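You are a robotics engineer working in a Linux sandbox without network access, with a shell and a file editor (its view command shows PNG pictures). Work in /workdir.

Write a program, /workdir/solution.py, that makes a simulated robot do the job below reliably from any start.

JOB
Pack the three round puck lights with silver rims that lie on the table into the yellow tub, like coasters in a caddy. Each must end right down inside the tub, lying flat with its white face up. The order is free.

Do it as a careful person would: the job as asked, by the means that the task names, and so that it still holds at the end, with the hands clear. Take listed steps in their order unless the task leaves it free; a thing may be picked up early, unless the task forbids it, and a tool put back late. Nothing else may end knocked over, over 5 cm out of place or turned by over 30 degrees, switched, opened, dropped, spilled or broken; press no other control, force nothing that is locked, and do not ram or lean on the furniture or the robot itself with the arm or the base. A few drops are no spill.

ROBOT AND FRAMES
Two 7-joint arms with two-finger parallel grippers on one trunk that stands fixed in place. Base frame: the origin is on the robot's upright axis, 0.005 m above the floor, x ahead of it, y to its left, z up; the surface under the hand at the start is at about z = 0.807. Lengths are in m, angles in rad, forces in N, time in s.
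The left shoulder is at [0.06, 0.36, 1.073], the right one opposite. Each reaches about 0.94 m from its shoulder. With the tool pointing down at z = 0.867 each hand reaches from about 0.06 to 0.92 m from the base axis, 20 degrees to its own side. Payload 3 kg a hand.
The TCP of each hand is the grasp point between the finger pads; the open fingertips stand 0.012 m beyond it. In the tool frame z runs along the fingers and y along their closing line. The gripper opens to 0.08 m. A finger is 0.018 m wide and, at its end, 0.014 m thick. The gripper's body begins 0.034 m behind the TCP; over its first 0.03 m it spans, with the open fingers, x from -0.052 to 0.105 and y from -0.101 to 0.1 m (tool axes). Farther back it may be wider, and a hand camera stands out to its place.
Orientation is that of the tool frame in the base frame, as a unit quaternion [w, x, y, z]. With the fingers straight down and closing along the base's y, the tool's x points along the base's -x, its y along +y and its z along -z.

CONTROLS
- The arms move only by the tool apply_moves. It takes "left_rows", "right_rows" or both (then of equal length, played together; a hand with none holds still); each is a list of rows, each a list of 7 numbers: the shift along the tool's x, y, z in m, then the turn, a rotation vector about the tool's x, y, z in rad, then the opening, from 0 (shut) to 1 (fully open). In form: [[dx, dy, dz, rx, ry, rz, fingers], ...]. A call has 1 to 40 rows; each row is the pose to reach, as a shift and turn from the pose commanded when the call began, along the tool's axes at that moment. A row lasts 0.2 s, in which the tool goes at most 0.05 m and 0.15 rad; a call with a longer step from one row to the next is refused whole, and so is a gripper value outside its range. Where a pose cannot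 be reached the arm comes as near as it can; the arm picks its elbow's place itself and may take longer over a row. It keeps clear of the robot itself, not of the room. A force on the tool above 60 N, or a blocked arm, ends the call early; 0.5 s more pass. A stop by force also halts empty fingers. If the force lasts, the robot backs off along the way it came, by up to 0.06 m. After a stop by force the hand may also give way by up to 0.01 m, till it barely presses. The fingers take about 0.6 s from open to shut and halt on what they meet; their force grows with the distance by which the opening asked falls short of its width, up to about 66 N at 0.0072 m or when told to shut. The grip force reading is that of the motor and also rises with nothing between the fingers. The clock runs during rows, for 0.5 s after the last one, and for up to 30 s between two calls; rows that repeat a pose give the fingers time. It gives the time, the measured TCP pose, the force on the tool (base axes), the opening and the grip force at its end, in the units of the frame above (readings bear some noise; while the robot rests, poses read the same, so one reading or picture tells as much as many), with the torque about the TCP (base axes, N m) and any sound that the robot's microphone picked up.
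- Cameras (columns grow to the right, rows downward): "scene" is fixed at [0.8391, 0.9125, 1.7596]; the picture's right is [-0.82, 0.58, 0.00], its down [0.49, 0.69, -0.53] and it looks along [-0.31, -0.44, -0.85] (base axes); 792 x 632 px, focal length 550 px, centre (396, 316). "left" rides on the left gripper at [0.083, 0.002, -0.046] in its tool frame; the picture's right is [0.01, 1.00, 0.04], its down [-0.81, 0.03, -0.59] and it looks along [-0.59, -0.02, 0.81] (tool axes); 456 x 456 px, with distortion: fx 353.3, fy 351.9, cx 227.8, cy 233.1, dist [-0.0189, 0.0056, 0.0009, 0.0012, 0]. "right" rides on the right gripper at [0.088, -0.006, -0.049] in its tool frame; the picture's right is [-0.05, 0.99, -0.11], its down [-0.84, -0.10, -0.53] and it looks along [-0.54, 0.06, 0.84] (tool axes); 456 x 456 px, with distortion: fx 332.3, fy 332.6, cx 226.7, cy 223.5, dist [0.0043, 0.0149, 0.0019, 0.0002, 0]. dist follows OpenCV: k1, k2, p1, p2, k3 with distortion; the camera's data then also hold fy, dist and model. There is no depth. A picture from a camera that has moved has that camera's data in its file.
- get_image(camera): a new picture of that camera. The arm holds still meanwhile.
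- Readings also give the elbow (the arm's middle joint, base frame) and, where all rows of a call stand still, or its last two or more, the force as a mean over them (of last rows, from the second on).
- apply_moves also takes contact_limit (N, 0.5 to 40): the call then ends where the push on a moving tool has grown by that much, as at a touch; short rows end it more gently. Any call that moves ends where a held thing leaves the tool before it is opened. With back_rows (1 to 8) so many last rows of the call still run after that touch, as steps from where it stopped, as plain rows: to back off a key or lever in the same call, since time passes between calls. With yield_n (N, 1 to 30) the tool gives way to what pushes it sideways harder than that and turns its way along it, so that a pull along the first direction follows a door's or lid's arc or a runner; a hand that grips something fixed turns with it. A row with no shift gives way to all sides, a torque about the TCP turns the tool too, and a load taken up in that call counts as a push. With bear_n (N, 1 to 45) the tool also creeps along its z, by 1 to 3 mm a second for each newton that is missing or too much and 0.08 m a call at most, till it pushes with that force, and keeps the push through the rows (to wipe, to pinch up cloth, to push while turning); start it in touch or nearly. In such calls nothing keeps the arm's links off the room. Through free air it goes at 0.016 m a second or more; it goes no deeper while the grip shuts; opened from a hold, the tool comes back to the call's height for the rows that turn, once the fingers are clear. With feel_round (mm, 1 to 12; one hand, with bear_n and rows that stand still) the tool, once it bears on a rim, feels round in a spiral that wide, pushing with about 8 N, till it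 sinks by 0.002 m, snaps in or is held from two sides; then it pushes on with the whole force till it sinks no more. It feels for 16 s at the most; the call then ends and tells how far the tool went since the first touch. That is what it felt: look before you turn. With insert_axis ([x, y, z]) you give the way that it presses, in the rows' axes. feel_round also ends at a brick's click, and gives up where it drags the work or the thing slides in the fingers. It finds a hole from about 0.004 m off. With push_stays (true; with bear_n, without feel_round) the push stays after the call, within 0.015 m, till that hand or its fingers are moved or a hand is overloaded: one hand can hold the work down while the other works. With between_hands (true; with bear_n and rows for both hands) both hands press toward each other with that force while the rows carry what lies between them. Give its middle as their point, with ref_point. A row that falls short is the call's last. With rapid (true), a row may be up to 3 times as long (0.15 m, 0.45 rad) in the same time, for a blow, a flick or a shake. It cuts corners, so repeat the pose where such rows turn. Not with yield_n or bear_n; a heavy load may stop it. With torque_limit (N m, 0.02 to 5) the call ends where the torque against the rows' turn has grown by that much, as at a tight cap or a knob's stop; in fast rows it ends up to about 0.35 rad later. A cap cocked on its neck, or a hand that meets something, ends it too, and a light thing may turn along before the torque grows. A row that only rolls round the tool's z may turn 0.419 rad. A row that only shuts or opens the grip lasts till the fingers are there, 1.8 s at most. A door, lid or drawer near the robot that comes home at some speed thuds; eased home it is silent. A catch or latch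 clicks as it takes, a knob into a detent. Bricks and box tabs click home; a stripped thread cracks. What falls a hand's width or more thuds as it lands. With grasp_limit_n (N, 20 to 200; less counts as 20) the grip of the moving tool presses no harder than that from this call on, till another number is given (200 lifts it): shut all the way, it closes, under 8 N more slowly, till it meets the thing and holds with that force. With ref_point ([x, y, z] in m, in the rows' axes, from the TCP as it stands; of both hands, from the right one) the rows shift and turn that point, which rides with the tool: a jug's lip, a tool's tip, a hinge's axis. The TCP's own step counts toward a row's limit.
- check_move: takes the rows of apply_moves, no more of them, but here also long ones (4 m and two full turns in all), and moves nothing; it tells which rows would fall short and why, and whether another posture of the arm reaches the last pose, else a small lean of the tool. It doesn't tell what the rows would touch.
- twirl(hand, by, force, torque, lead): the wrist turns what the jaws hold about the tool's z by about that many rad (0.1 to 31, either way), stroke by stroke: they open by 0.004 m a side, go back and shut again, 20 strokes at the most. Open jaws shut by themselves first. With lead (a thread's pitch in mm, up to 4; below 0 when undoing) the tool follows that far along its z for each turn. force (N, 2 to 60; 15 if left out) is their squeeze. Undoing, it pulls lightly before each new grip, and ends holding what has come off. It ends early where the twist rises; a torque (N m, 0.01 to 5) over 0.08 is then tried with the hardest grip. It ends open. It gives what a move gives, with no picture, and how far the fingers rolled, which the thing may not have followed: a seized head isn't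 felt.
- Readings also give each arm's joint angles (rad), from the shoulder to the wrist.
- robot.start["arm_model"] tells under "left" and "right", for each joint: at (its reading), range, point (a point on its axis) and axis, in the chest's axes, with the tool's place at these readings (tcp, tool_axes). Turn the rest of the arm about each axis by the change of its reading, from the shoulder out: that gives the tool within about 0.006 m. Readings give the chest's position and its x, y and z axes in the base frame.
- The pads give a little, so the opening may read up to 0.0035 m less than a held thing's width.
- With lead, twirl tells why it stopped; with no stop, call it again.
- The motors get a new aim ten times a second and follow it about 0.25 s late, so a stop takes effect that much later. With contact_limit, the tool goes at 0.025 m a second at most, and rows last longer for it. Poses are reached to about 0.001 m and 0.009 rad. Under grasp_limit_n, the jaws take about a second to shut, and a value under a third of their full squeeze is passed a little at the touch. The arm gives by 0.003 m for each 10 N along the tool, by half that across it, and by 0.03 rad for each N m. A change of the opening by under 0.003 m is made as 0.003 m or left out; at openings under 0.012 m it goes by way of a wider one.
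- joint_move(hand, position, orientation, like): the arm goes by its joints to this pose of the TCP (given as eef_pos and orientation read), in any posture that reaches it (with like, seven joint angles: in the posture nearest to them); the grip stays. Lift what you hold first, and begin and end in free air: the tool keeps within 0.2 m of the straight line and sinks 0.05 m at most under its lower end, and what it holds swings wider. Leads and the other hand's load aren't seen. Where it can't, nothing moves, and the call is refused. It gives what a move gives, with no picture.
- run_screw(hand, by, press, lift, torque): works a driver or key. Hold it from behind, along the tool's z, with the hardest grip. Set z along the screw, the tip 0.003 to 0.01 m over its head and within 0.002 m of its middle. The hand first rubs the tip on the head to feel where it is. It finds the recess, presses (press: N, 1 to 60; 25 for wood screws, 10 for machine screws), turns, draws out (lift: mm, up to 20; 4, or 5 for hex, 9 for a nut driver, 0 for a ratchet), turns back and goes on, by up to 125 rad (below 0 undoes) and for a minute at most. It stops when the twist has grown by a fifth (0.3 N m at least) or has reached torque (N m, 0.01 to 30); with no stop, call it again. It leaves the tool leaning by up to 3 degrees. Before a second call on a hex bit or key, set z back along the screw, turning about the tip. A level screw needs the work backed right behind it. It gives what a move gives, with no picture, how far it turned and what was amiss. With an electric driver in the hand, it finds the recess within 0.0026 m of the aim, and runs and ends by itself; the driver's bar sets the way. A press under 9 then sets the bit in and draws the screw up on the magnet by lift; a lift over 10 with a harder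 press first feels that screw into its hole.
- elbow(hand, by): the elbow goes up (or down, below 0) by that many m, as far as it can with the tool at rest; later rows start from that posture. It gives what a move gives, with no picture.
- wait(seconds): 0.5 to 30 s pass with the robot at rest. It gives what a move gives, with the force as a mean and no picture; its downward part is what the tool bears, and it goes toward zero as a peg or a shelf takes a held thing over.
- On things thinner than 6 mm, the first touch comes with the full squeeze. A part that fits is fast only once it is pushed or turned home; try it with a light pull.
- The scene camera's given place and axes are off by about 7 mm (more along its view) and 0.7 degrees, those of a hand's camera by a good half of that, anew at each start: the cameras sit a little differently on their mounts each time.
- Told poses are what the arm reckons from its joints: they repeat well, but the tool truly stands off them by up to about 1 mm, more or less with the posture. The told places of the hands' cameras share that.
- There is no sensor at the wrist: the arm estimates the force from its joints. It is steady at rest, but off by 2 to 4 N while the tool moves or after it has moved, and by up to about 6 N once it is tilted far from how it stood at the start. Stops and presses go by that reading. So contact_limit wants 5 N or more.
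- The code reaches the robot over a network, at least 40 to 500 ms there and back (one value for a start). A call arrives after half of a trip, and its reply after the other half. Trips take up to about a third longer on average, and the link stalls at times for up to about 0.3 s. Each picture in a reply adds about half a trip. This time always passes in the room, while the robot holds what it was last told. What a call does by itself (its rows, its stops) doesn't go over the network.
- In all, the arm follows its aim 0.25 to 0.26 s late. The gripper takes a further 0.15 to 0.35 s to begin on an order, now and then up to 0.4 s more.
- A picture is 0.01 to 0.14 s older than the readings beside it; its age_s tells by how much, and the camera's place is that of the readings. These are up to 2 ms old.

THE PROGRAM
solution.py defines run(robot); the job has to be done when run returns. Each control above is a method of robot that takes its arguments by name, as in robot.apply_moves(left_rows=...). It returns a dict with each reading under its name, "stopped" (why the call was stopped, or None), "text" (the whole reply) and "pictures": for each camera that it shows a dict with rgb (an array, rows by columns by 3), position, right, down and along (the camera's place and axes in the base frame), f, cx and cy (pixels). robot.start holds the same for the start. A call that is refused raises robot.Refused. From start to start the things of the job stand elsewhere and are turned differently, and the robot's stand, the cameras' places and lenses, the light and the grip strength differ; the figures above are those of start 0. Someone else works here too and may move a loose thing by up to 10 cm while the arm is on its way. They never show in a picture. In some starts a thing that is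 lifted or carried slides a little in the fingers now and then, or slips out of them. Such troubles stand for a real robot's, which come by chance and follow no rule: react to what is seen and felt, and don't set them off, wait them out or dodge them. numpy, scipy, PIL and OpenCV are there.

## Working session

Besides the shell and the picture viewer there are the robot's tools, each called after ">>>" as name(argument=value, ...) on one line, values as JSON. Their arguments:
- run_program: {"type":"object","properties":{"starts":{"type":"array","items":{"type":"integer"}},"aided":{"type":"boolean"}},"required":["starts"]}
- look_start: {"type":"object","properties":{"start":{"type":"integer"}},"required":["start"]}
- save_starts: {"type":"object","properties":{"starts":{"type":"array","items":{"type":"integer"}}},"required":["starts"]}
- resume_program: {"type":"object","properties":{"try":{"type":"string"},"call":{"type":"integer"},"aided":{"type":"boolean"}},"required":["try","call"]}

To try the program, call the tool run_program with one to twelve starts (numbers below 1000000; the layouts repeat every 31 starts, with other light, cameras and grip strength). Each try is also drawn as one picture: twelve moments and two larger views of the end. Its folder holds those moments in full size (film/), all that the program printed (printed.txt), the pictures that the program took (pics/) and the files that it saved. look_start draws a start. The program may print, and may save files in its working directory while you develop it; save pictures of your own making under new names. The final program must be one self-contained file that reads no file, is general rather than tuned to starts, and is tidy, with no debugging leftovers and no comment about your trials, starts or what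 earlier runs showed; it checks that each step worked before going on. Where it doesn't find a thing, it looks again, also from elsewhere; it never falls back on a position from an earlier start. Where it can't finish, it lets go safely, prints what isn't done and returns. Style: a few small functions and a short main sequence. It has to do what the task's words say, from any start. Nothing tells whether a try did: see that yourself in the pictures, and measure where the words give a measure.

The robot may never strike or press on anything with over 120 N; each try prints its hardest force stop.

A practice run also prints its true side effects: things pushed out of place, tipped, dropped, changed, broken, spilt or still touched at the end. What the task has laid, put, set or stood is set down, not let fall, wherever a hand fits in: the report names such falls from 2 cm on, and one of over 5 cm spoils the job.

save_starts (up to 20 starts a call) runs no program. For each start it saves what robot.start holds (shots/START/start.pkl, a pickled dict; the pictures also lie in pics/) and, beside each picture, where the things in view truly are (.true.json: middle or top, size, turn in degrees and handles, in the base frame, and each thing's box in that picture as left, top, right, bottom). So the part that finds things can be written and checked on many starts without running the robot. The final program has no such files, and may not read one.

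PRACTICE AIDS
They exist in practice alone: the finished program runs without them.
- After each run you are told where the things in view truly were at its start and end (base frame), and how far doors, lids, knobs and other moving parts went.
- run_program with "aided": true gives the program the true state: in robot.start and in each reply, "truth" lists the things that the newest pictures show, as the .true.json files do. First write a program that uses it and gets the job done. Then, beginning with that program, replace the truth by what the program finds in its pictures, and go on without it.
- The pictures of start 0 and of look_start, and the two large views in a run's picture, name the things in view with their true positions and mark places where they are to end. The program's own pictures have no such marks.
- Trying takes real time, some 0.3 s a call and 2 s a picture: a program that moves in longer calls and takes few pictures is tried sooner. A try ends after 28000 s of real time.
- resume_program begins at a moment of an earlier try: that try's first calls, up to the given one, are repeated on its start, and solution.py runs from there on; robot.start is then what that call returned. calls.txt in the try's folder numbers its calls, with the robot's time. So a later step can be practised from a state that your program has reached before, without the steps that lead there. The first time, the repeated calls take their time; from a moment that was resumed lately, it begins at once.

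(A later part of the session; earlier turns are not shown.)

```bash
cd /workdir && ls && wc -l main.py debug_tail.py && cat main.py
```

```text
debug_tail.py
explib.py
main.py
mk.sh
mont.py
pics
runs
shots
solution.py
start0
t_mask.py
tl.py
v
vis.py
  581 main.py
   52 debug_tail.py
  633 total
"""Pack the three puck lights, white face up, into the yellow tub.

The scene camera gives rough places, the hand cameras exact ones. Each puck is gripped
across its rim and lowered level into the tub's mouth as far as the fingers fit.
A hand's pose is [x, y, z, yaw, lean]; a positive lean points the fingers ahead.
"""
from dataclasses import dataclass
from functools import cached_property
from itertools import product

import cv2
import numpy as np
from numpy.linalg import norm
from scipy import ndimage
from scipy.optimize import least_squares
from scipy.spatial.transform import Rotation

PUCKS = 3
PUCK_HEIGHT = 0.37      # in puck radii
TUB_HEIGHT = 1.42       # in tub radii
TUB_FLOOR = 0.004
CLUTTER_HEIGHT = 0.042  # loose things on the table are no taller
DRAWER_ROOM = 0.055     # drawers left ajar and their handles stand out this far
TRAVEL_HEIGHT = 0.115   # over the table
UP = np.array([0, 0, 1.0, 0, 0])
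TURNS = np.radians(np.arange(-100, 101, 10))  # yaws, from the line shoulder to target

# Wanted views: turn, lean, angle between the line of sight and the fingers, distance.
FAR_VIEWS = [(-25, 0, 28, 0.36), (25, 0, 28, 0.36)]
NEAR_VIEWS = [(0, 20, 28, 0.30), (-40, 0, 36, 0.22), (40, 0, 20, 0.20), (0, -10, 25, 0.20)]
TUB_VIEWS = [(-50, -10, 24, 0.17), (50, -10, 24, 0.17)]

# The hand as balls (x, y, z, radius) in the tool frame.
FINGERS = [(0, s * y, z, r) for s in (-1, 1)
           for y, z, r in ((0.047, 0.005, 0.011), (0.051, -0.009, 0.012), (0.057, -0.024, 0.014))]
HAND = ([(0, y, -0.057, 0.026) for y in np.linspace(-0.08, 0.08, 9)]
        + [(0, y, -0.1, 0.036) for y in np.linspace(-0.07, 0.07, 5)]
        + [(0, 0, z, 0.052) for z in (-0.14, -0.2, -0.26)]
        + [(-0.032, 0, -0.055, 0.024), (0.092, 0, -0.062, 0.022), (0.06, 0, -0.09, 0.015)])


class Setback(Exception):
    """A step did not work out."""


def ramp(x, low, high):
    return np.clip((x - low) / (high - low), 0, 1)


def unit(vectors):
    return vectors / norm(vectors, axis=-1, keepdims=True)


def ring(count):
    turn = np.arange(count) * 2 * np.pi / count
    return np.c_[np.cos(turn), np.sin(turn), np.zeros(count)]


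def grid(centre, half, cell):
    """Level grid of points around centre."""
    x, y = (np.arange(-h, h, cell) for h in np.broadcast_to(half, 2))
    return np.stack(np.broadcast_arrays(x[:, None], y, 0.0), -1) + centre


def attitude(poses):
    return Rotation.from_euler("ZY", np.stack([poses[..., 3], np.pi - poses[..., 4]], -1))


# ---------------------------------------------------------------- seeing

class Mount:
    """How far a camera sits off its told place and axes, and how well that is known."""

    def __init__(self):
        self.error = np.zeros(6)
        self.trust = np.diag(1 / np.repeat([0.003, 0.006], 3))


class Picture:
    """An undistorted picture. on_table is a point near which it shows the table's colour."""

    def __init__(self, data, mount, on_table):
        self.mount, self.on_table = mount, np.array(on_table)
        self.told_place = np.array(data["position"], float)
        self.told_axes = Rotation.from_matrix(np.c_[data["right"], data["down"], data["along"]])
        self.lens = np.array([[data["f"], 0, data["cx"]], [0, data.get("fy", data["f"]), data["cy"]], [0, 0, 1]])
        rgb = np.asarray(data["rgb"], np.float32)
        maps = cv2.initUndistortRectifyMap(self.lens, np.array(data.get("dist", [0] * 5), float), None,
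                                           self.lens, rgb.shape[1::-1], cv2.CV_32FC1)
        rgb = cv2.remap(rgb, *maps, cv2.INTER_LINEAR, borderMode=cv2.BORDER_REPLICATE)
        r, g, b = cv2.split(np.log(cv2.GaussianBlur(rgb, (0, 0), 1.0) + 8))
        self.red, self.yellow, self.light = r - g, g - b, (r + g + b) / 3

    def camera(self, error=None):
        error = self.mount.error if error is None else error
        return (self.told_place + self.told_axes.apply(error[:3]),
                (self.told_axes * Rotation.from_rotvec(error[3:])).as_matrix())

    def project(self, points, error=None):
        place, axes = self.camera(error)
        seen = (points - place) @ axes @ self.lens.T
        return seen[..., :2] / np.maximum(seen[..., 2:], 1e-6)

    def sample(self, layer, points, outside=np.nan):
        u, v = np.moveaxis(self.project(points), -1, 0)
        return ndimage.map_coordinates(layer, [v, u], np.float32, order=1, cval=outside)

    @cached_property
    def tint(self):
        """Redness and yellowness beyond the table's, which takes out the colour cast."""
        spots = grid(self.on_table, 0.8, 0.005).reshape(-1, 3)
        weights = (norm(spots - self.on_table, axis=1) ** 2 + 0.01) ** -3
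        red, yellow = (self.sample(layer, spots, 0) for layer in (self.red, self.yellow))
        counts, reds, yellows = np.histogram2d(red, yellow, 40, [[0.1, 0.5], [0.2, 0.7]], weights=weights)
        i, j = ndimage.maximum_position(ndimage.gaussian_filter(counts, 2.5, mode="constant"))
        return self.red - float(reds[i:i + 2].mean()), self.yellow - float(yellows[j:j + 2].mean())

    @cached_property
    def bare(self):
        """Where bare table shows. Shiny sides mirror it, so edges beside a thing count to the thing."""
        red, yellow = (cv2.GaussianBlur(layer, (0, 0), 1.0) for layer in self.tint)
        warm, hue = red + yellow, 1.4 * red - 0.8 * yellow
        odd = ndimage.binary_opening(np.hypot(warm / np.where(warm > 0, 0.26, 0.2), hue / 0.13) > 1, iterations=3)
        edges = np.hypot(*np.gradient(cv2.GaussianBlur(cv2.medianBlur(self.light, 5), (0, 0), 1.0))) > 0.045
        things = odd | edges & ndimage.binary_dilation(odd, iterations=18)
        return ~(things | ndimage.binary_closing(things, iterations=4))


@dataclass
class Kind:
    """How a round thing shows: its mask in a picture, its radii and how much of its outline counts."""
    name: str
    mask: callable
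    radii: tuple
    far_side_only: bool
    least_score: float
    noise: float


PUCK = Kind("puck", lambda p: ramp(-sum(p.tint), 0.08, 0.3), (0.027, 0.042), False, 0.6, 0.0003)
TUB = Kind("tub", lambda p: ramp(p.tint[1], 0.12, 0.5), (0.034, 0.066), True, 0.35, 0.0007)
ROUGH_TUB = Kind("tub", lambda p: ramp(p.yellow, 0.65, 1.0), (0.036, 0.062), True, 0.2, 0.01)
STACK = Kind("stack", lambda p: ramp(-p.tint[1], -0.45, -0.1), (0.024, 0.042), True, 0.35, 0.0007)


@dataclass
class Disc:
    """A level circle: a puck's top or the tub's rim."""
    centre: np.ndarray
    radius: float
    score: float = 1.0


def find_discs(picture, kind, around, half, cell=0.002):
    """Circles of this kind on the level plane through around, the most complete first."""
    spots = grid(around, half, cell)
    flat = picture.sample(kind.mask(picture), spots)
    gx, gy = (np.nan_to_num(ndimage.gaussian_filter(flat, 1.0, order, truncate=2.5)) for order in ((1, 0), (0, 1)))
    size = np.hypot(gx, gy) + 1e-6
    strength = np.minimum(size / 0.25, 1)
    if kind.far_side_only:
        away = unit(spots[..., :2] - picture.told_place[:2])
        strength *= (gx * away[..., 0] + gy * away[..., 1]) / size < 0.5
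    ways = ring(32)[:, :2].astype(np.float32)
    edges = [strength * ramp(-(gx * x + gy * y) / size, 0.88, 0.97) for x, y in ways]
    radii = np.arange(*kind.radii, cell / 2)
    scores = np.array([sum(np.roll(edge, -np.rint(way * r / cell).astype(int), (0, 1))
                           for edge, way in zip(edges, ways)) for r in radii]) / len(ways)
    best = scores.max(0)
    peaks = np.argwhere((best > 0.2) & (best == ndimage.maximum_filter(best, int(0.08 / cell))))
    discs = [Disc(spots[i, j], radii[scores[:, i, j].argmax()], best[i, j]) for i, j in peaks]
    return sorted(discs, key=lambda disc: -disc.score)


def trace(picture, kind, disc):
    """The disc fitted closely to its outline in the picture."""
    ways = ring(96)
    if kind.far_side_only:
        ways = ways[ways[:, :2] @ unit(disc.centre[:2] - picture.told_place[:2]) > -0.4]
    radii = disc.radius + np.linspace(-0.005, 0.005, 51)
    spokes = disc.centre + ways[:, None] * radii[:, None]
    drop = np.nan_to_num(-ndimage.gaussian_filter1d(picture.sample(kind.mask(picture), spokes), 3, order=1))
    outline = spokes[np.arange(len(ways)), drop.argmax(1), :2][drop.max(1) >= 0.4 * drop.max()]
    fit = least_squares(lambda c: norm(outline - c[:2], axis=1) - c[2], [*disc.centre[:2], disc.radius],
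                        loss="cauchy", f_scale=0.0007)
    return Disc(np.r_[fit.x[:2], disc.centre[2]], fit.x[2], disc.score)


def spot(picture, kind, around, within=0.16):
    """The disc of this kind nearest to a place, taken to lie at that height."""
    discs = [d for d in find_discs(picture, kind, around, within + 0.06)
             if d.score > kind.least_score and norm(d.centre - around) < within]
    if not discs:
        raise Setback(f"no {kind.name} is seen near {np.round(around, 2)}")
    return trace(picture, kind, min(discs, key=lambda d: norm(d.centre - around) - 0.3 * d.score))


def triangulate(pictures, discs, kind):
    """One disc from its sightings by one hand camera; also refines that camera's mount."""
    mount, guess = pictures[0].mount, discs[-1].centre
    pixels = [p.project(d.centre) for p, d in zip(pictures, discs)]
    weights = [norm(guess - p.told_place) / p.lens[0, 0] / kind.noise for p in pictures]

    def misses(x):
        rays = [(p.project(x[:3], x[3:]) - pixel) * w for p, pixel, w in zip(pictures, pixels, weights)]
        return np.concatenate([*rays, mount.trust @ (x[3:] - mount.error), (x[:3] - guess) / 0.1])

    fit = least_squares(misses, np.r_[guess, mount.error], x_scale=0.001)
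    if fit.cost > 25:
        raise Setback(f"the views of the {kind.name} disagree")
    spread = np.linalg.inv(fit.jac.T @ fit.jac)[3:, 3:]
    mount.error, mount.trust = fit.x[3:], np.linalg.cholesky(np.linalg.inv(spread)).T
    heights = [p.camera()[0][2] for p in pictures]
    radii = [d.radius * (h - fit.x[2]) / (h - d.centre[2]) for h, d in zip(heights, discs)]
    return Disc(fit.x[:3], np.median(radii))


# ---------------------------------------------------------------- the workplace

class Bench:
    """What is known of the workplace: the table's height, the tub and the cabinets' front."""

    def __init__(self, height):
        self.height = height
        self.tub = None
        self.front = None
        self.pictures = []

    def under(self, point):
        return np.r_[point[:2], self.height]

    def find_front(self):
        """The cabinets stand along the longest straight line at which the table ends ahead."""
        cell = 0.005
        spots = grid([0.7, 0, self.height], (0.6, 1.2), cell)
        seen = np.max([p.sample(p.bare.astype(np.float32), spots, -1) for p in self.pictures], 0)
        covered = ndimage.binary_opening(abs(seen) < 0.5, iterations=5)
        border = ndimage.binary_dilation(seen > 0.5) & covered
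        slopes = [ndimage.gaussian_filter(covered.astype(float), 3, order)[border] for order in ((1, 0), (0, 1))]
        facing, points = np.arctan2(slopes[1], slopes[0]), spots[border]
        lines = []
        for angle in np.radians(np.arange(-65, 65.1, 0.5)):
            normal = np.array([np.cos(angle), np.sin(angle), 0])
            votes, marks = np.histogram(points[abs(facing - angle) < 0.4] @ normal, np.arange(0.3, 1.4, cell))
            votes = ndimage.gaussian_filter1d(votes.astype(float), 1.5)
            lines.append((votes.max(), normal, marks[votes.argmax()]))
        votes, normal, distance = max(lines, key=lambda line: line[0])
        if votes > 4:
            self.front = normal, distance

    def room(self, centres, radii):
        """Gap between balls and the cabinets or the tub."""
        gap = np.full(centres.shape[:-1], 1.0)
        if self.front:
            gap = self.front[1] - centres @ self.front[0] - DRAWER_ROOM
        if self.tub:
            off = centres - self.tub.centre
            beside = np.maximum(norm(off[..., :2], axis=-1) - self.tub.radius, 0)
            gap = np.minimum(gap, np.hypot(beside, np.maximum(off[..., 2], 0)) - 0.004)
        return gap - radii


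class Clutter:
    """The low things around a puck: space counts as free where some picture shows table through it."""

    def __init__(self, bench, pictures, puck):
        self.top = bench.height + CLUTTER_HEIGHT
        self.views = []
        rim = puck.centre + ring(32) * (puck.radius + 0.004)
        body = np.r_[rim, rim - [0, 0, PUCK_HEIGHT * puck.radius]]
        for picture in pictures:
            bare = picture.bare.astype(np.uint8)
            cv2.fillConvexPoly(bare, cv2.convexHull(picture.project(body).round().astype(np.int32)), 1)
            self.views.append((picture, ndimage.distance_transform_edt(np.pad(bare, 1))[1:-1, 1:-1]))

    def room(self, centres, radii):
        gaps = [picture.sample(pixels, centres, 0) * norm(centres - picture.told_place, axis=-1) / picture.lens[0, 0]
                for picture, pixels in self.views]
        return np.max([centres[..., 2] - self.top, *gaps], 0) - radii


# ---------------------------------------------------------------- moving

class Arm:
    def __init__(self, robot, side, bench):
        self.robot, self.side, self.bench = robot, side, bench
        self.reply, self.fingers, self.mount = robot.start, 1.0, Mount()
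        model = robot.start["arm_model"][side]
        joints = np.array(model["point"])
        self.shoulder = joints[0] + robot.start["chest position"]
        self.span = norm(joints[3] - joints[0]) + norm(joints[4] - joints[3])
        tool = (joints[4] - model["tcp"]) @ np.transpose(model["tool_axes"])
        self.wrist_aside, self.wrist_back = norm(tool[:2]), -tool[2]
        self.eye = self.axes.inv().apply(robot.start["pictures"][side]["position"] - self.pose[:3])
        self.home = np.r_[self.shoulder[:2] * [1, 1.1] + [0.3, 0], bench.height + 0.3, 0, 0]

    @property
    def axes(self):
        return Rotation.from_quat(np.roll(self.reply[self.side + "_orientation"], -1))

    @property
    def pose(self):
        x, y, z = self.axes.as_matrix().T
        return np.r_[self.reply[self.side + "_eef_pos"], np.arctan2(-y[0], y[1]), np.arctan2(-x[2], -z[2])]

    @property
    def opening(self):
        return self.reply[self.side + "_opening"]

    def heading(self, point):
        return np.arctan2(point[1] - self.shoulder[1], point[0] - self.shoulder[0])

    def wrist(self, poses):
        along = attitude(poses).apply([0, 0, 1])
        inward = self.shoulder - poses[:, :3]
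        inward = unit(inward - along * np.sum(inward * along, 1, keepdims=True))
        return poses[:, :3] - self.wrist_back * along + self.wrist_aside * inward

    def slack(self, poses):
        """How far the arm is from being stretched or folded."""
        distance = norm(self.wrist(poses) - self.shoulder, axis=1)
        return np.minimum(self.span - 0.005 - distance, distance - 0.215)

    def room(self, poses, obstacles, balls=HAND + FINGERS):
        """Least gap between hand or forearm and the obstacles, for each pose."""
        balls = np.array(balls)
        hand = poses[:, None, :3] + np.einsum("pij,bj->pbi", attitude(poses).as_matrix(), balls[:, :3])
        wrist = self.wrist(poses)[:, None]
        forearm = wrist + unit(self.shoulder + [0, 0, 0.2] - wrist) * np.array([[0], [0.07], [0.14], [0.21]])
        return obstacles.room(np.hstack([hand, forearm]), np.r_[balls[:, 3], [0.06] * 4]).min(1)

    def rows(self, poses):
        back = self.axes.inv()
        rows = np.c_[back.apply(poses[:, :3] - self.pose[:3]), (back * attitude(poses)).as_rotvec()]
        return {self.side + "_rows": [[*row, float(self.fingers)] for row in rows.tolist()]}

    def reaches(self, poses):
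        return "fall short" not in self.robot.check_move(**self.rows(poses))["text"]

    def follow(self, poses, step=0.035, **options):
        """Go through the poses; tells whether the robot stopped on the way."""
        poses = np.vstack([self.pose, poses])
        steps = np.diff(poses, axis=0)
        time = np.r_[0, np.cumsum(np.maximum(norm(steps[:, :3], axis=1) / step, norm(steps[:, 3:], axis=1) / 0.13))]
        ticks = np.linspace(0, time[-1], int(time[-1]) + 2)[1:]
        poses = np.transpose([np.interp(ticks, time, column) for column in poses.T])
        for part in np.array_split(poses, len(poses) // 23 + 1):
            self.reply = self.robot.apply_moves(**self.rows(part), **options)
            if self.reply["stopped"]:
                return True
        return False

    def move(self, poses, **options):
        if self.follow(poses, **options):
            raise Setback(self.reply["stopped"])
        miss = self.pose - np.atleast_2d(poses)[-1]
        if norm(miss[:3]) > 0.008 or norm(np.sin(miss[3:])) > 0.05:
            raise Setback(f"the {self.side} hand fell short")

    def touch(self, pose):
        """Go slowly to the pose or the first light touch; tells whether there was one."""
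        return self.follow(pose, step=0.004, contact_limit=6)

    def grip(self, fingers):
        self.fingers = fingers
        self.reply = self.robot.apply_moves(**self.rows(np.tile(self.pose, (2, 1))))

    def look(self, at):
        reply = self.robot.get_image(camera=self.side)
        return Picture(reply["pictures"][self.side], self.mount, self.bench.under(at))

    def route(self, goal):
        """A way to the goal that bows away from the cabinets as far as the turning hand needs."""
        share = np.linspace(0, 1, 17)[:, None]
        line = self.pose + (goal - self.pose) * np.c_[share, share, share, ramp(share, 0.15, 0.85).repeat(2, 1)]
        away = -self.bench.front[0][:2] if self.bench.front else np.zeros(2)
        for bow in (0, 0.04, 0.08, 0.14):
            way = line.copy()
            out = way[:, :2] + bow * np.sin(np.pi * share) * away - self.shoulder[:2]
            far = norm(out, axis=1, keepdims=True)
            way[:, :2] = self.shoulder[:2] + out / far * np.maximum(far, min(0.32, far[0, 0], far[-1, 0]))
            room = self.room(way, self.bench)
            if room.min() > min(room[0], room[-1], 0.01) - 0.002:
                break
        return way[1:]

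    def go_to_best(self, poses, costs, then=lambda pose: pose):
        """Travel to the cheapest pose that is in reach together with what then follows from it."""
        for i in np.argsort(costs)[:min(25, np.isfinite(costs).sum())]:
            way = self.route(poses[i])
            if self.reaches(np.vstack([way, then(poses[i])])):
                self.move(way)
                return poses[i].copy()
        raise Setback(f"the {self.side} hand finds no clear pose")

    def strain(self, poses, room):
        """Cost of poses by how near they come to the arm's limits and to obstacles."""
        slack = self.slack(poses)
        cost = 2 * ramp(slack, 0.03, 0) + 3 * ramp(room, 0.015, 0)
        return np.where((slack > 0) & (room > 0) & (abs(poses[:, 3]) < 3), cost, np.inf)

    def rise(self):
        lift = self.bench.height + TRAVEL_HEIGHT - self.pose[2]
        if lift > 0.005:
            self.move(self.pose + lift * UP, step=0.025)

    def park(self):
        if norm(self.pose - self.home) > 0.03:
            self.rise()
            self.move(self.route(self.home))


# ---------------------------------------------------------------- steps

def view(arm, target, turn, lean, sight, distance):
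    """A picture of the target from the clear pose nearest to the wanted view."""
    options = np.array(list(product(TURNS, np.radians([-10, 0, 10, 20, 30]), distance + np.arange(5) * 0.04)))
    poses = np.c_[np.zeros((len(options), 3)), arm.heading(target) + options[:, 0], options[:, 1]]
    line = np.array([-np.sin(np.radians(sight)), 0, np.cos(np.radians(sight))])
    poses[:, :3] = target - attitude(poses).apply(arm.eye + options[:, 2:] * line)
    costs = abs(options - [np.radians(turn), np.radians(lean), distance]) @ [1.5, 1.5, 5]
    costs += arm.strain(poses, arm.room(poses, arm.bench) - 0.01)
    arm.go_to_best(poses, np.where(poses[:, 2] > arm.bench.height + TRAVEL_HEIGHT, costs, np.inf))
    return arm.look(target)


def survey(arm, kind, guess, views):
    """Locate a disc from several sides; gives it and the pictures."""
    pictures, discs = [], []
    for wanted in views:
        pictures.append(view(arm, guess, *wanted))
        discs.append(spot(pictures[-1], kind, guess))
        guess = discs[-1].centre
    return triangulate(pictures, discs, kind), pictures


def use(arms, *places):
    """The arm that best reaches all the places; the other one makes way."""
    arm, other = sorted(arms, key=lambda a: max(norm(place - a.shoulder) for place in places))
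    other.park()
    return arm


def scene_discs(robot, bench, kind):
    middle = np.array([0.6, 0, bench.height + (0.012 if kind is PUCK else 0.07)])
    on_table = bench.under(bench.tub.centre if bench.tub else middle)
    picture = Picture(robot.get_image(camera="scene")["pictures"]["scene"], Mount(), on_table)
    return find_discs(picture, kind, middle, (0.5, 1.15), 0.003)


def find_tub(robot, arms, bench):
    guess = scene_discs(robot, bench, ROUGH_TUB)[0].centre
    bench.pictures = [Picture(robot.start["pictures"][a.side], a.mount, bench.under(guess)) for a in arms]
    bench.find_front()
    arm = use(arms, guess)
    for views in (FAR_VIEWS, NEAR_VIEWS):
        bench.tub, pictures = survey(arm, TUB, guess, views)
        guess = bench.tub.centre
        bench.height = guess[2] - TUB_HEIGHT * bench.tub.radius
        bench.pictures += pictures[:2]
        bench.find_front()


def tip_depth(lean):
    """How far the fingertips reach below the TCP."""
    return 0.0125 * np.cos(lean) + 0.009 * abs(np.sin(lean))


def poses_at(arm, point, leans):
    """Poses of all turns and these leans (degrees) with the fingertips at the point."""
    return np.array([[*point[:2], point[2] + tip_depth(lean), arm.heading(point) + turn, lean]
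                     for turn in TURNS for lean in np.radians(leans)])


def rate(arm, poses, room):
    """Upright, unturned and roomy poses are cheapest."""
    turn = poses[:, 3] - arm.heading(poses[0])
    return arm.strain(poses, room) + 2 * abs(poses[:, 4]) + 0.3 * abs(turn)


def grips(arm, centre, clutter):
    """Poses that grip a puck lying at centre, and their costs."""
    poses = poses_at(arm, arm.bench.under(centre), (0, 10, 18, 24, 30))
    room = np.min([arm.room(poses, arm.bench)] + [arm.room(poses + h * UP, clutter) for h in (0, 0.012)], 0)
    return poses, rate(arm, poses, room)


def hover(arm, poses, costs):
    """Travel to above the best of the poses; gives that pose."""
    return arm.go_to_best(poses + 0.1 * UP, costs, lambda above: above - 0.1 * UP) - 0.1 * UP


def draw_out(arm, puck, clutter):
    """Draw a puck that cannot be gripped where it lies to a better place, with shut fingertips."""
    plans = []
    middle = puck.centre - [0, 0, PUCK_HEIGHT * puck.radius / 2]
    for way, length in product(ring(16), (0.02, 0.035, 0.05)):
        lead = middle + puck.radius * ring(24)[ring(24) @ way > 0.1]
        margin = clutter.room(lead + way * np.linspace(0.006, length, 5)[:, None, None], 0.002).min()
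        poses = poses_at(arm, puck.centre + 0.55 * puck.radius * way, (0, 15, 25, 32, 38))
        ends = poses + np.r_[way * length, 0, 0]
        room = np.min([arm.room(p, things, HAND) for p in (poses, ends) for things in (arm.bench, clutter)], 0)
        costs = rate(arm, poses, room)
        total = costs.min() + min(grips(arm, puck.centre + way * length, clutter)[1].min(), 10)
        if margin > 0 and np.isfinite(total):
            plans.append((total + 2 * ramp(margin, 0.006, 0), way * length, poses, costs))
    if not plans:
        raise Setback("a puck lies where the hand cannot get at it")
    _, shift, poses, costs = min(plans, key=lambda plan: plan[0])
    arm.fingers = 0.0
    pose = hover(arm, poses, costs)
    arm.move(pose + 0.02 * UP, step=0.02)
    if arm.touch(pose - 0.008 * UP) and arm.pose[2] < pose[2] + 0.008:
        arm.follow(arm.pose - 0.0015 * UP + [np.zeros(5), np.r_[shift, 0, 0]], step=0.004)
    arm.rise()
    arm.fingers = 1.0


def pick(arm, puck, poses, costs):
    pose = hover(arm, poses, costs)
    spot(arm.look(puck.centre), PUCK, puck.centre, within=0.008)
    arm.move(pose + 0.04 * UP, step=0.02)
    pose[:2] = spot(arm.look(puck.centre), PUCK, puck.centre, within=0.008).centre[:2]
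    arm.touch(pose + np.outer([0.025, -0.008], UP))
    table = arm.pose[2] - tip_depth(pose[4])
    arm.move(arm.pose + 0.001 * UP)
    arm.grip(0.0)
    if abs(arm.opening - 2 * puck.radius) > 0.007:
        raise Setback("the fingers missed the puck")
    arm.bench.height = table
    arm.look(puck.centre)
    arm.rise()


def put_in_tub(arm):
    bench = arm.bench
    poses = poses_at(arm, bench.tub.centre, [np.degrees(arm.pose[4])])
    above = poses + 0.07 * UP
    costs = rate(arm, poses, arm.room(above, bench))
    pose = arm.go_to_best(above, costs, lambda p: p - 0.07 * UP) - 0.07 * UP
    bench.tub.centre = spot(arm.look(bench.tub.centre), TUB, bench.tub.centre).centre
    pose[:2] = bench.tub.centre[:2]
    arm.move(pose + 0.02 * UP, step=0.02)
    arm.look(bench.tub.centre)
    arm.touch(pose - 0.005 * UP)
    arm.move(arm.pose + 0.001 * UP)
    arm.grip(1.0)
    arm.rise()


def run(robot):
    bench = Bench((robot.start["left_eef_pos"][2] + robot.start["right_eef_pos"][2]) / 2 - 0.3)
    arms = [Arm(robot, side, bench) for side in ("left", "right")]
    for arm in arms:
        arm.park()
    find_tub(robot, arms, bench)
    packed = 0
    for _ in range(8):
        try:
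            guess = [d for d in scene_discs(robot, bench, PUCK) if norm((d.centre - bench.tub.centre)[:2]) > 0.08][0].centre
            arm = use(arms, guess, bench.tub.centre)
            puck, pictures = survey(arm, PUCK, guess, NEAR_VIEWS)
            bench.pictures += pictures[:2]
            bench.find_front()
            clutter = Clutter(bench, pictures, puck)
            poses, costs = grips(arm, puck.centre, clutter)
            if not np.isfinite(costs).any():
                draw_out(arm, puck, clutter)
                arm.park()
                continue
            pick(arm, puck, poses, costs)
            put_in_tub(arm)
            packed += 1
            for wanted in TUB_VIEWS:
                view(arm, bench.tub.centre, *wanted)
        except Setback as setback:
            print("Setback:", setback)
            arm.grip(1.0)
        arm.park()
        if packed == PUCKS:
            break
```

```bash
cd /workdir && cat debug_tail.py mk.sh tl.py mont.py
```

```text
# ======== debugging hooks (practice only)
import functools as _ft, time as _time, traceback as _tb
np.set_printoptions(precision=4, suppress=True, linewidth=200)
_S = {"n": 0, "t": 0, "truth": [], "pic": 0}
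def _tr():
    return ' '.join(('P' if t['name'][0]=='p' else 'T')+str(t['centre']).replace(' ','')+(('/%s'%t.get('tilt','skew')) if t.get('tilt',1) else '') for t in _S['truth'] if t['name'] in ('puck light','yellow tub'))
class _Proxy:
    def __init__(s, r): s._r=r; s.start=r.start; s.Refused=r.Refused
    def __getattr__(s, k):
        f=getattr(s._r,k)
        def g(**kw):
            out=f(**kw); _S['n']+=1; _S['t']=out.get('t',_S['t'])
            if out.get('truth'): _S['truth']=out['truth']
            if k=='get_image':
                import pickle
                c=kw['camera']; d=dict(out['pictures'][c]); d['rgb']=cv2.imencode('.png',np.asarray(d['rgb']))[1]
                pickle.dump(dict(data=d,cam=c,truth=out.get('truth'),reply=_S.get('reply')),open('p%03d_%s.pkl'%(_S['n'],c),'wb'))
            elif k!='check_move':
                _S['reply']={a:b for a,b in out.items() if a not in('pictures','truth')}
                side=kw.get('hand') or ('left' if 'left_rows' in kw else 'right')
                extra=[l for l in out['text'].split('\n') if not l.startswith(('left','right','chest','t:','stopped'))]
                print('      #%d t=%.1f %s'%(_S['n'],_S['t'],side[0]),out[side+'_eef_pos'],'F',out[side+'_force'],'op',out[side+'_opening'],'q',out[side+'_joint angles'],(out['stopped'] or '')[:110],*extra)
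            elif 'fall short' in out['text']: print('      check:',out['text'][:60],'...',out['text'][-150:])
            return out
        return g
def _wrap(name, show):
    f=globals().get(name)
    if f is None: return
    @_ft.wraps(f)
    def g(*a,**k):
        n=_S['n']
        try: out=f(*a,**k)
        except Setback as e:
            print('  !',name,'#%d-%d'%(n,_S['n']),e,'|',_tr()); raise
        print('  >',name,'#%d-%d'%(n,_S['n']),show(a,out),'|',_tr()); return out
    globals()[name]=g
_wrap('spot',lambda a,o:(a[1].name,o.centre,round(o.radius,4),round(float(o.score),2)))
_ls=least_squares
def least_squares(*a,**k):
    r=_ls(*a,**k); _S['cost']=r.cost; return r
_wrap('triangulate',lambda a,o:(a[2].name,o.centre,round(o.radius,4),'cost %.1f'%_S['cost'],a[0][0].mount.error))
_wrap('hover',lambda a,o:(a[0].side,o[:3],np.degrees(o[3:]).round(),'cost %.2f'%np.min(a[2]),'front',a[0].bench.front))
for _n in ('draw_out','pick','put_in_tub','set_down','turn_over'): _wrap(_n,lambda a,o:(o,'table %.4f'%a[0].bench.height))
for _n in ('count_packed','seat','face_up','find_puck'): _wrap(_n,lambda a,o:o)
_run=run
def run(robot):
    t0=_time.process_time()
    try: _run(_Proxy(robot))
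    except Exception: print('CRASH',_tb.format_exc())
    print('cpu %.0f'%(_time.process_time()-t0)); print(' '*3000)
#!/bin/sh
cd /workdir; cat main.py debug_tail.py > solution.py; python3 -c "import solution"
import json,pickle,glob,numpy as np
def truth(s):
    out=[]
    for c in ('scene','left','right'):
        for t in json.load(open(f'shots/{s}/pics/000_{c}.true.json'))['things']:
            key=(t['name'],tuple(t.get('centre',t.get('top'))))
            if key not in [ (o['name'],tuple(o.get('centre',o.get('top')))) for o in out]: out.append(t)
    return out
def start(s): return pickle.load(open(f'shots/{s}/start.pkl','rb'))
def proj(p,X):
    d=np.asarray(X,float)-p['position']; z=d@np.array(p['along'])
    return np.stack([p['cx']+p['f']*(d@np.array(p['right']))/z, p['cy']+p.get('fy',p['f'])*(d@np.array(p['down']))/z],-1)
def facts(s):
    T=truth(s); P=[t for t in T if t['name']=='puck light']
    tub=[t for k in range(s%31,91,31) for t in truth(k) if t['name']=='yellow tub']
    if not tub:
        sp=[t for k in range(s%31,91,31) for t in truth(k) if t['name']=='spare pot'][0]; d=P[0]['size'][0]; z0=P[0]['foot_top_z'][0]
        tub=[dict(centre=[*sp['top'][:2],z0+d/2],size=[d*1.43,d*1.39,d],foot_top_z=[z0,z0+d])]
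    return P,tub[0],P[0]['foot_top_z'][0]
import sys,cv2,numpy as np
def mont(files,out,cols=4,size=456):
    ims=[]
    for f in files:
        im=cv2.imread(f) if isinstance(f,str) else f
        s=size/max(im.shape[:2]); im=cv2.resize(im,None,fx=s,fy=s,interpolation=cv2.INTER_AREA if s<1 else cv2.INTER_CUBIC)
        t=np.zeros((size,size,3),np.uint8); t[:im.shape[0],:im.shape[1]]=im[:size,:size]
        if isinstance(f,str): cv2.putText(t,f.split('/')[-1],(3,14),0,.5,(0,0,255),1)
        ims.append(t)
    while len(ims)%cols: ims.append(ims[0]*0)
    cv2.imwrite(out,np.vstack([np.hstack(ims[i:i+cols]) for i in range(0,len(ims),cols)]))
if __name__=='__main__': mont(sys.argv[4:],sys.argv[1],int(sys.argv[2]),int(sys.argv[3]))
```

```bash
cd /workdir && ./mk.sh && echo ok
```

```text
ok
```

>>> run_program(starts=[2,0,26,19], aided=true)

```text
start 2: the program ran to its end; ended at 176 s after 138 calls; force stops 0; side effects: none; picture: runs/008_start2/film.png
truly, at the start (base frame, m): puck light middle [0.419, 0.11, 0.936], turned 126.0 degrees; spare pot top [0.378, 0.423, 0.933], turned 42.0 degrees; puck light middle [0.431, 0.592, 0.936], turned 78.0 degrees; puck light middle [0.463, 0.843, 0.936], turned -59.0 degrees; yellow tub middle [0.378, 0.423, 0.965], turned 42.0 degrees; foam packing block middle [0.605, -0.058, 0.95]; cabinet knob middle [0.535, 0.598, 0.942], turned -122.0 degrees; cabinet knob middle [0.576, 0.502, 0.942], turned -46.0 degrees; label printer power button middle [0.797, -0.065, 1.017], slid to -0.0 (shut 0.0, open 0.002); cabinet knob middle [0.635, 0.513, 0.942], turned -66.0 degrees; switches drawer middle [0.851, 0.215, 1.126], slid to 0.0283 (shut 0.0, open 0.151); cabinet knob middle [0.608, 0.745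, 0.942], turned -127.0 degrees; cabinet knob middle [0.649, 0.683, 0.942], turned -105.0 degrees; bar pull middle [0.662, 0.251, 0.946], turned -99.0 degrees; bar pull middle [0.551, 0.286, 0.934], turned -72.0 degrees; label printer middle [0.89, -0.029, 0.997], turned -91.0 degrees
truly, at the end (base frame, m): puck light middle [0.419, 0.11, 0.936], turned 126.0 degrees; puck light middle [0.377, 0.422, 0.94], turned 26.0 degrees; puck light middle [0.43, 0.687, 0.936], turned -84.0 degrees; yellow tub middle [0.379, 0.42, 0.965], turned 42.0 degrees; bar pull middle [0.551, 0.286, 0.934], turned -72.0 degrees; cabinet knob middle [0.576, 0.502, 0.942], turned -46.0 degrees; cabinet knob middle [0.535, 0.598, 0.942], turned -122.0 degrees; cabinet knob middle [0.635, 0.513, 0.942], turned -66.0 degrees; bar pull middle [0.662, 0.251, 0.946], turned -99.0 degrees
truly, parts that move: label printer power button slides from 0 (shut) to 2 (open) mm: -0 at the start, -0 to -0 on the way, -0 at the end; switches drawer slides from 0 (shut) to 151 (open) mm: 28.3 at the start, 28.3 to 28.3 on the way, 28.3 at the end; blue parts cabinet ninth drawer slides from 0 (shut) to 151 (open) mm: 0 at the start, 0 to 0 on the way, 0 at the end; long pulls drawer slides from 0 (shut) to 151 (open) mm: 28.4 at the start, 28.4 to 28.4 on the way, 28.4 at the end; sixteenth concealed hinge arm turns from 0 (shut) to 95 (open) degrees: -0 at the start, -0 to -0 on the way, -0 at the end; twelfth concealed hinge arm turns from 0 (shut) to 95 (open) degrees: -0 at the start, -0 to -0 on the way, -0 at the end; eighth concealed hinge arm turns from 0 (shut) to 95 (open) degrees: -0 at the start, -0 to -0 on the way, -0 at the end; fifteenth concealed hinge arm turns from 0 (shut) to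 95 (open) degrees: -0 at the start, -0 to -0 on the way, -0 at the end

start 0: the program ran to its end; ended at 239 s after 205 calls; force stops 0; side effects: none; picture: runs/008_start0/film.png
truly, at the start (base frame, m): puck light middle [0.666, 0.175, 0.813], turned 43.0 degrees; spare pot top [0.392, 0.326, 0.811], turned 3.0 degrees; puck light middle [0.496, 0.743, 0.813], turned -57.0 degrees; puck light middle [0.613, 0.918, 0.813], turned -5.0 degrees; yellow tub middle [0.392, 0.326, 0.841], turned 3.0 degrees; foam packing block middle [0.585, 0.052, 0.825]; bar pull middle [0.717, 0.491, 1.039], turned -84.0 degrees; label printer power button middle [0.753, 0.063, 0.884], slid to -0.0 (shut 0.0, open 0.002); cabinet knob middle [0.607, 0.54, 0.819], turned -110.0 degrees; long pulls drawer middle [0.756, 0.495, 1.052], slid to 0.0253 (shut 0.0, open 0.132); bar pull middle [0.629, 0.334, 0.823], turned -85.0 degrees; corner blocks drawer middle [0.755, 0.494, 0.979], slid to 0.0258 (shut 0.0, open 0.132); cabinet knob middle [0.592, 0.633, 0.819], turned -31.0 degrees; bar pull middle [0.684, 0.339, 0.811], turned -86.0 degrees; switches drawer middle [0.773, 0.312, 0.979], slid to 0.0259 (shut 0.0, open 0.132); cabinet knob middle [0.668, 0.572, 0.819], turned -83.0 degrees
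truly, at the end (base frame, m): puck light middle [0.666, 0.175, 0.813], turned 43.0 degrees; puck light middle [0.398, 0.33, 0.83], turned -41.0 degrees; yellow tub middle [0.394, 0.327, 0.841], turned 3.0 degrees; bar pull middle [0.717, 0.491, 1.039], turned -84.0 degrees; bar pull middle [0.629, 0.334, 0.823], turned -85.0 degrees; long pulls drawer middle [0.756, 0.495, 1.052], slid to 0.0253 (shut 0.0, open 0.132); cabinet knob middle [0.607, 0.54, 0.819], turned -110.0 degrees; corner blocks drawer middle [0.755, 0.494, 0.979], slid to 0.0258 (shut 0.0, open 0.132); switches drawer middle [0.773, 0.312, 0.979], slid to 0.0259 (shut 0.0, open 0.132); bar pull middle [0.684, 0.339, 0.811], turned -86.0 degrees; cabinet knob middle [0.592, 0.633, 0.819], turned -31.0 degrees
truly, parts that move: label printer power button slides from 0 (shut) to 2 (open) mm: -0 at the start, -0 to -0 on the way, -0 at the end; long pulls drawer slides from 0 (shut) to 132 (open) mm: 25.3 at the start, 25.3 to 25.3 on the way, 25.3 at the end; corner blocks drawer slides from 0 (shut) to 132 (open) mm: 25.8 at the start, 25.8 to 25.8 on the way, 25.8 at the end; switches drawer slides from 0 (shut) to 132 (open) mm: 25.9 at the start, 25.9 to 25.9 on the way, 25.9 at the end; puck lights drawer slides from 0 (shut) to 132 (open) mm: 0 at the start, 0 to 0 on the way, 0 at the end; blue parts cabinet ninth drawer slides from 0 (shut) to 132 (open) mm: 0 at the start, 0 to 0 on the way, 0 at the end; blue parts cabinet twelfth drawer slides from 0 (shut) to 132 (open) mm: 25.6 at the start, 25.6 to 25.6 on the way, 25.6 at the end; twelfth concealed hinge arm turns from 0 (shut) to 95 (open) degrees: -0 at the start, -0 to -0 on the way, -0 at the end

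start 26: the program ran to its end; ended at 227 s after 181 calls; force stops 0; side effects: none; picture: runs/008_start26/film.png
truly, at the start (base frame, m): puck light middle [0.301, -0.17, 0.919], turned 29.0 degrees; spare pot top [0.564, 0.174, 0.916], turned 176.0 degrees; puck light middle [0.941, 0.08, 0.919], turned 78.0 degrees; puck light middle [0.684, 0.317, 0.919], turned -44.0 degrees; spare light switch middle [0.774, -0.305, 1.101], turned -130.0 degrees; puck lights drawer middle [0.802, -0.33, 1.187], slid to 0.0 (shut 0.0, open 0.149); switches drawer middle [0.802, -0.33, 1.106], slid to -0.0 (shut 0.0, open 0.149); blue parts cabinet ninth drawer middle [0.78, -0.312, 1.024], slid to 0.0286 (shut 0.0, open 0.149); bar pull middle [0.704, -0.127, 0.918], turned -157.0 degrees; bar pull middle [0.614, -0.105, 0.918], turned -153.0 degrees; blue parts cabinet twelfth drawer middle [0.78, -0.311, 0.942], slid to 0.0297 (shut 0.0, open 0.149); bar pull middle [0.919, -0.158, 1.173], turned -128.0 degrees; long pulls drawer middle [0.914, -0.156, 1.187], slid to 0.0257 (shut 0.0, open 0.149); yellow tub middle [0.564, 0.174, 0.946], turned 176.0 degrees; corner blocks drawer middle [0.934, -0.172, 1.106], slid to 0.0 (shut 0.0, open 0.149); long driver bit middle [0.898, -0.143, 1.007], turned -130.0 degrees
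truly, at the end (base frame, m): puck light middle [0.56, 0.177, 0.935], turned 123.0 degrees; spare pot top [0.564, 0.174, 0.916], turned 176.0 degrees; puck light middle [0.923, 0.1, 0.919], turned 78.0 degrees; cabinet knob middle [0.888, 0.148, 0.925], turned -167.0 degrees; cabinet knob middle [0.868, 0.056, 0.925], turned -111.0 degrees; cabinet knob middle [0.9, 0.217, 0.925], turned -163.0 degrees; cabinet knob middle [0.847, 0.193, 0.925], turned -162.0 degrees; small boring bit middle [1.037, 0.01, 1.017], turned -128.0 degrees; boring bits drawer middle [1.045, 0.003, 1.024], slid to 0.0272 (shut 0.0, open 0.149); hinge mounting plate middle [1.044, 0.004, 1.091], turned -129.0 degrees; hinge mounting plate middle [1.08, 0.047, 1.091], turned -129.0 degrees; cabinet knob middle [0.773, 0.112, 0.925], turned -136.0 degrees; hinge plates drawer middle [1.066, -0.014, 1.106], slid to 0.0 (shut 0.0, open 0.149); covers drawer middle [1.066, -0.014, 0.942], slid to 0.0 (shut 0.0, open 0.149); bar pull middle [1.069, -0.017, 1.173], turned -130.0 degrees; short pulls drawer middle [1.066, -0.014, 1.187], slid to 0.0 (shut 0.0, open 0.149)
truly, parts that move: puck lights drawer slides from 0 (shut) to 149 (open) mm: 0 at the start, 0 to 0 on the way, 0 at the end; switches drawer slides from 0 (shut) to 149 (open) mm: -0 at the start, -0 to -0 on the way, -0 at the end; blue parts cabinet ninth drawer slides from 0 (shut) to 149 (open) mm: 28.6 at the start, 28.6 to 28.6 on the way, 28.6 at the end; blue parts cabinet twelfth drawer slides from 0 (shut) to 149 (open) mm: 29.7 at the start, 29.7 to 29.7 on the way, 29.7 at the end; long pulls drawer slides from 0 (shut) to 149 (open) mm: 25.7 at the start, 25.7 to 25.7 on the way, 25.7 at the end; corner blocks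 drawer slides from 0 (shut) to 149 (open) mm: 0 at the start, 0 to 0 on the way, 0 at the end; driver bits drawer slides from 0 (shut) to 149 (open) mm: 27.9 at the start, 27.9 to 27.9 on the way, 27.9 at the end; sixteenth concealed hinge arm turns from 0 (shut) to 95 (open) degrees: -0 at the start, -0 to -0 on the way, -0 at the end

start 19: the program ran to its end; ended at 164 s after 141 calls; force stops 0; side effects: none; picture: runs/008_start19/film.png
truly, at the start (base frame, m): puck light middle [0.349, 0.016, 0.956], turned 101.0 degrees; spare pot top [0.41, 0.409, 0.954], turned 14.0 degrees; puck light middle [0.279, 0.66, 0.956], turned -111.0 degrees; puck light middle [0.492, 0.863, 0.956], turned -114.0 degrees; foam packing block middle [0.553, -0.013, 0.971]; label printer power button middle [0.75, -0.015, 1.039], slid to -0.0 (shut 0.0, open 0.002); bar pull middle [0.55, 0.212, 0.969], turned -102.0 degrees; bar pull middle [0.439, 0.225, 0.969], turned -98.0 degrees; yellow tub middle [0.41, 0.409, 0.987], turned 14.0 degrees; puck lights drawer middle [0.797, 0.273, 1.236], slid to 0.0291 (shut 0.0, open 0.155); cabinet knob middle [0.448, 0.641, 0.964], turned -33.0 degrees; label printer middle [0.843, 0.024, 1.019], turned -89.0 degrees; switches drawer middle [0.826, 0.273, 1.151], slid to 0.0 (shut 0.0, open 0.155); cabinet knob middle [0.525, 0.548, 0.964], turned -81.0 degrees; cabinet knob middle [0.566, 0.532, 0.964], turned -71.0 degrees; blue parts cabinet ninth drawer middle [0.826, 0.273, 1.066], slid to 0.0 (shut 0.0, open 0.155)
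truly, at the end (base frame, m): puck light middle [0.349, 0.016, 0.956], turned 101.0 degrees; spare pot top [0.41, 0.409, 0.954], turned 14.0 degrees; puck light middle [0.279, 0.66, 0.956], turned -111.0 degrees; puck light middle [0.492, 0.863, 0.956], turned -114.0 degrees; yellow tub middle [0.41, 0.409, 0.987], turned 14.0 degrees; bar pull middle [0.439, 0.225, 0.969], turned -98.0 degrees; cabinet knob middle [0.525, 0.548, 0.964], turned -81.0 degrees; cabinet knob middle [0.566, 0.532, 0.964], turned -71.0 degrees; cabinet knob middle [0.448, 0.641, 0.964], turned -33.0 degrees; bar pull middle [0.55, 0.212, 0.969], turned -102.0 degrees; cabinet knob middle [0.548, 0.65, 0.964], turned -95.0 degrees; cabinet knob middle [0.492, 0.705, 0.964], turned -47.0 degrees
truly, parts that move: label printer power button slides from 0 (shut) to 2 (open) mm: -0 at the start, -0 to -0 on the way, -0 at the end; puck lights drawer slides from 0 (shut) to 155 (open) mm: 29.1 at the start, 29.1 to 29.1 on the way, 29.1 at the end; switches drawer slides from 0 (shut) to 155 (open) mm: 0 at the start, 0 to 0 on the way, 0 at the end; blue parts cabinet ninth drawer slides from 0 (shut) to 155 (open) mm: 0 at the start, 0 to 0 on the way, 0 at the end; long pulls drawer slides from 0 (shut) to 155 (open) mm: 0 at the start, 0 to 0 on the way, 0 at the end; driver bits drawer slides from 0 (shut) to 155 (open) mm: 0 at the start, 0 to 0 on the way, 0 at the end; blue parts cabinet twelfth drawer slides from 0 (shut) to 155 (open) mm: 28 at the start, 28 to 28 on the way, 28 at the end
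```

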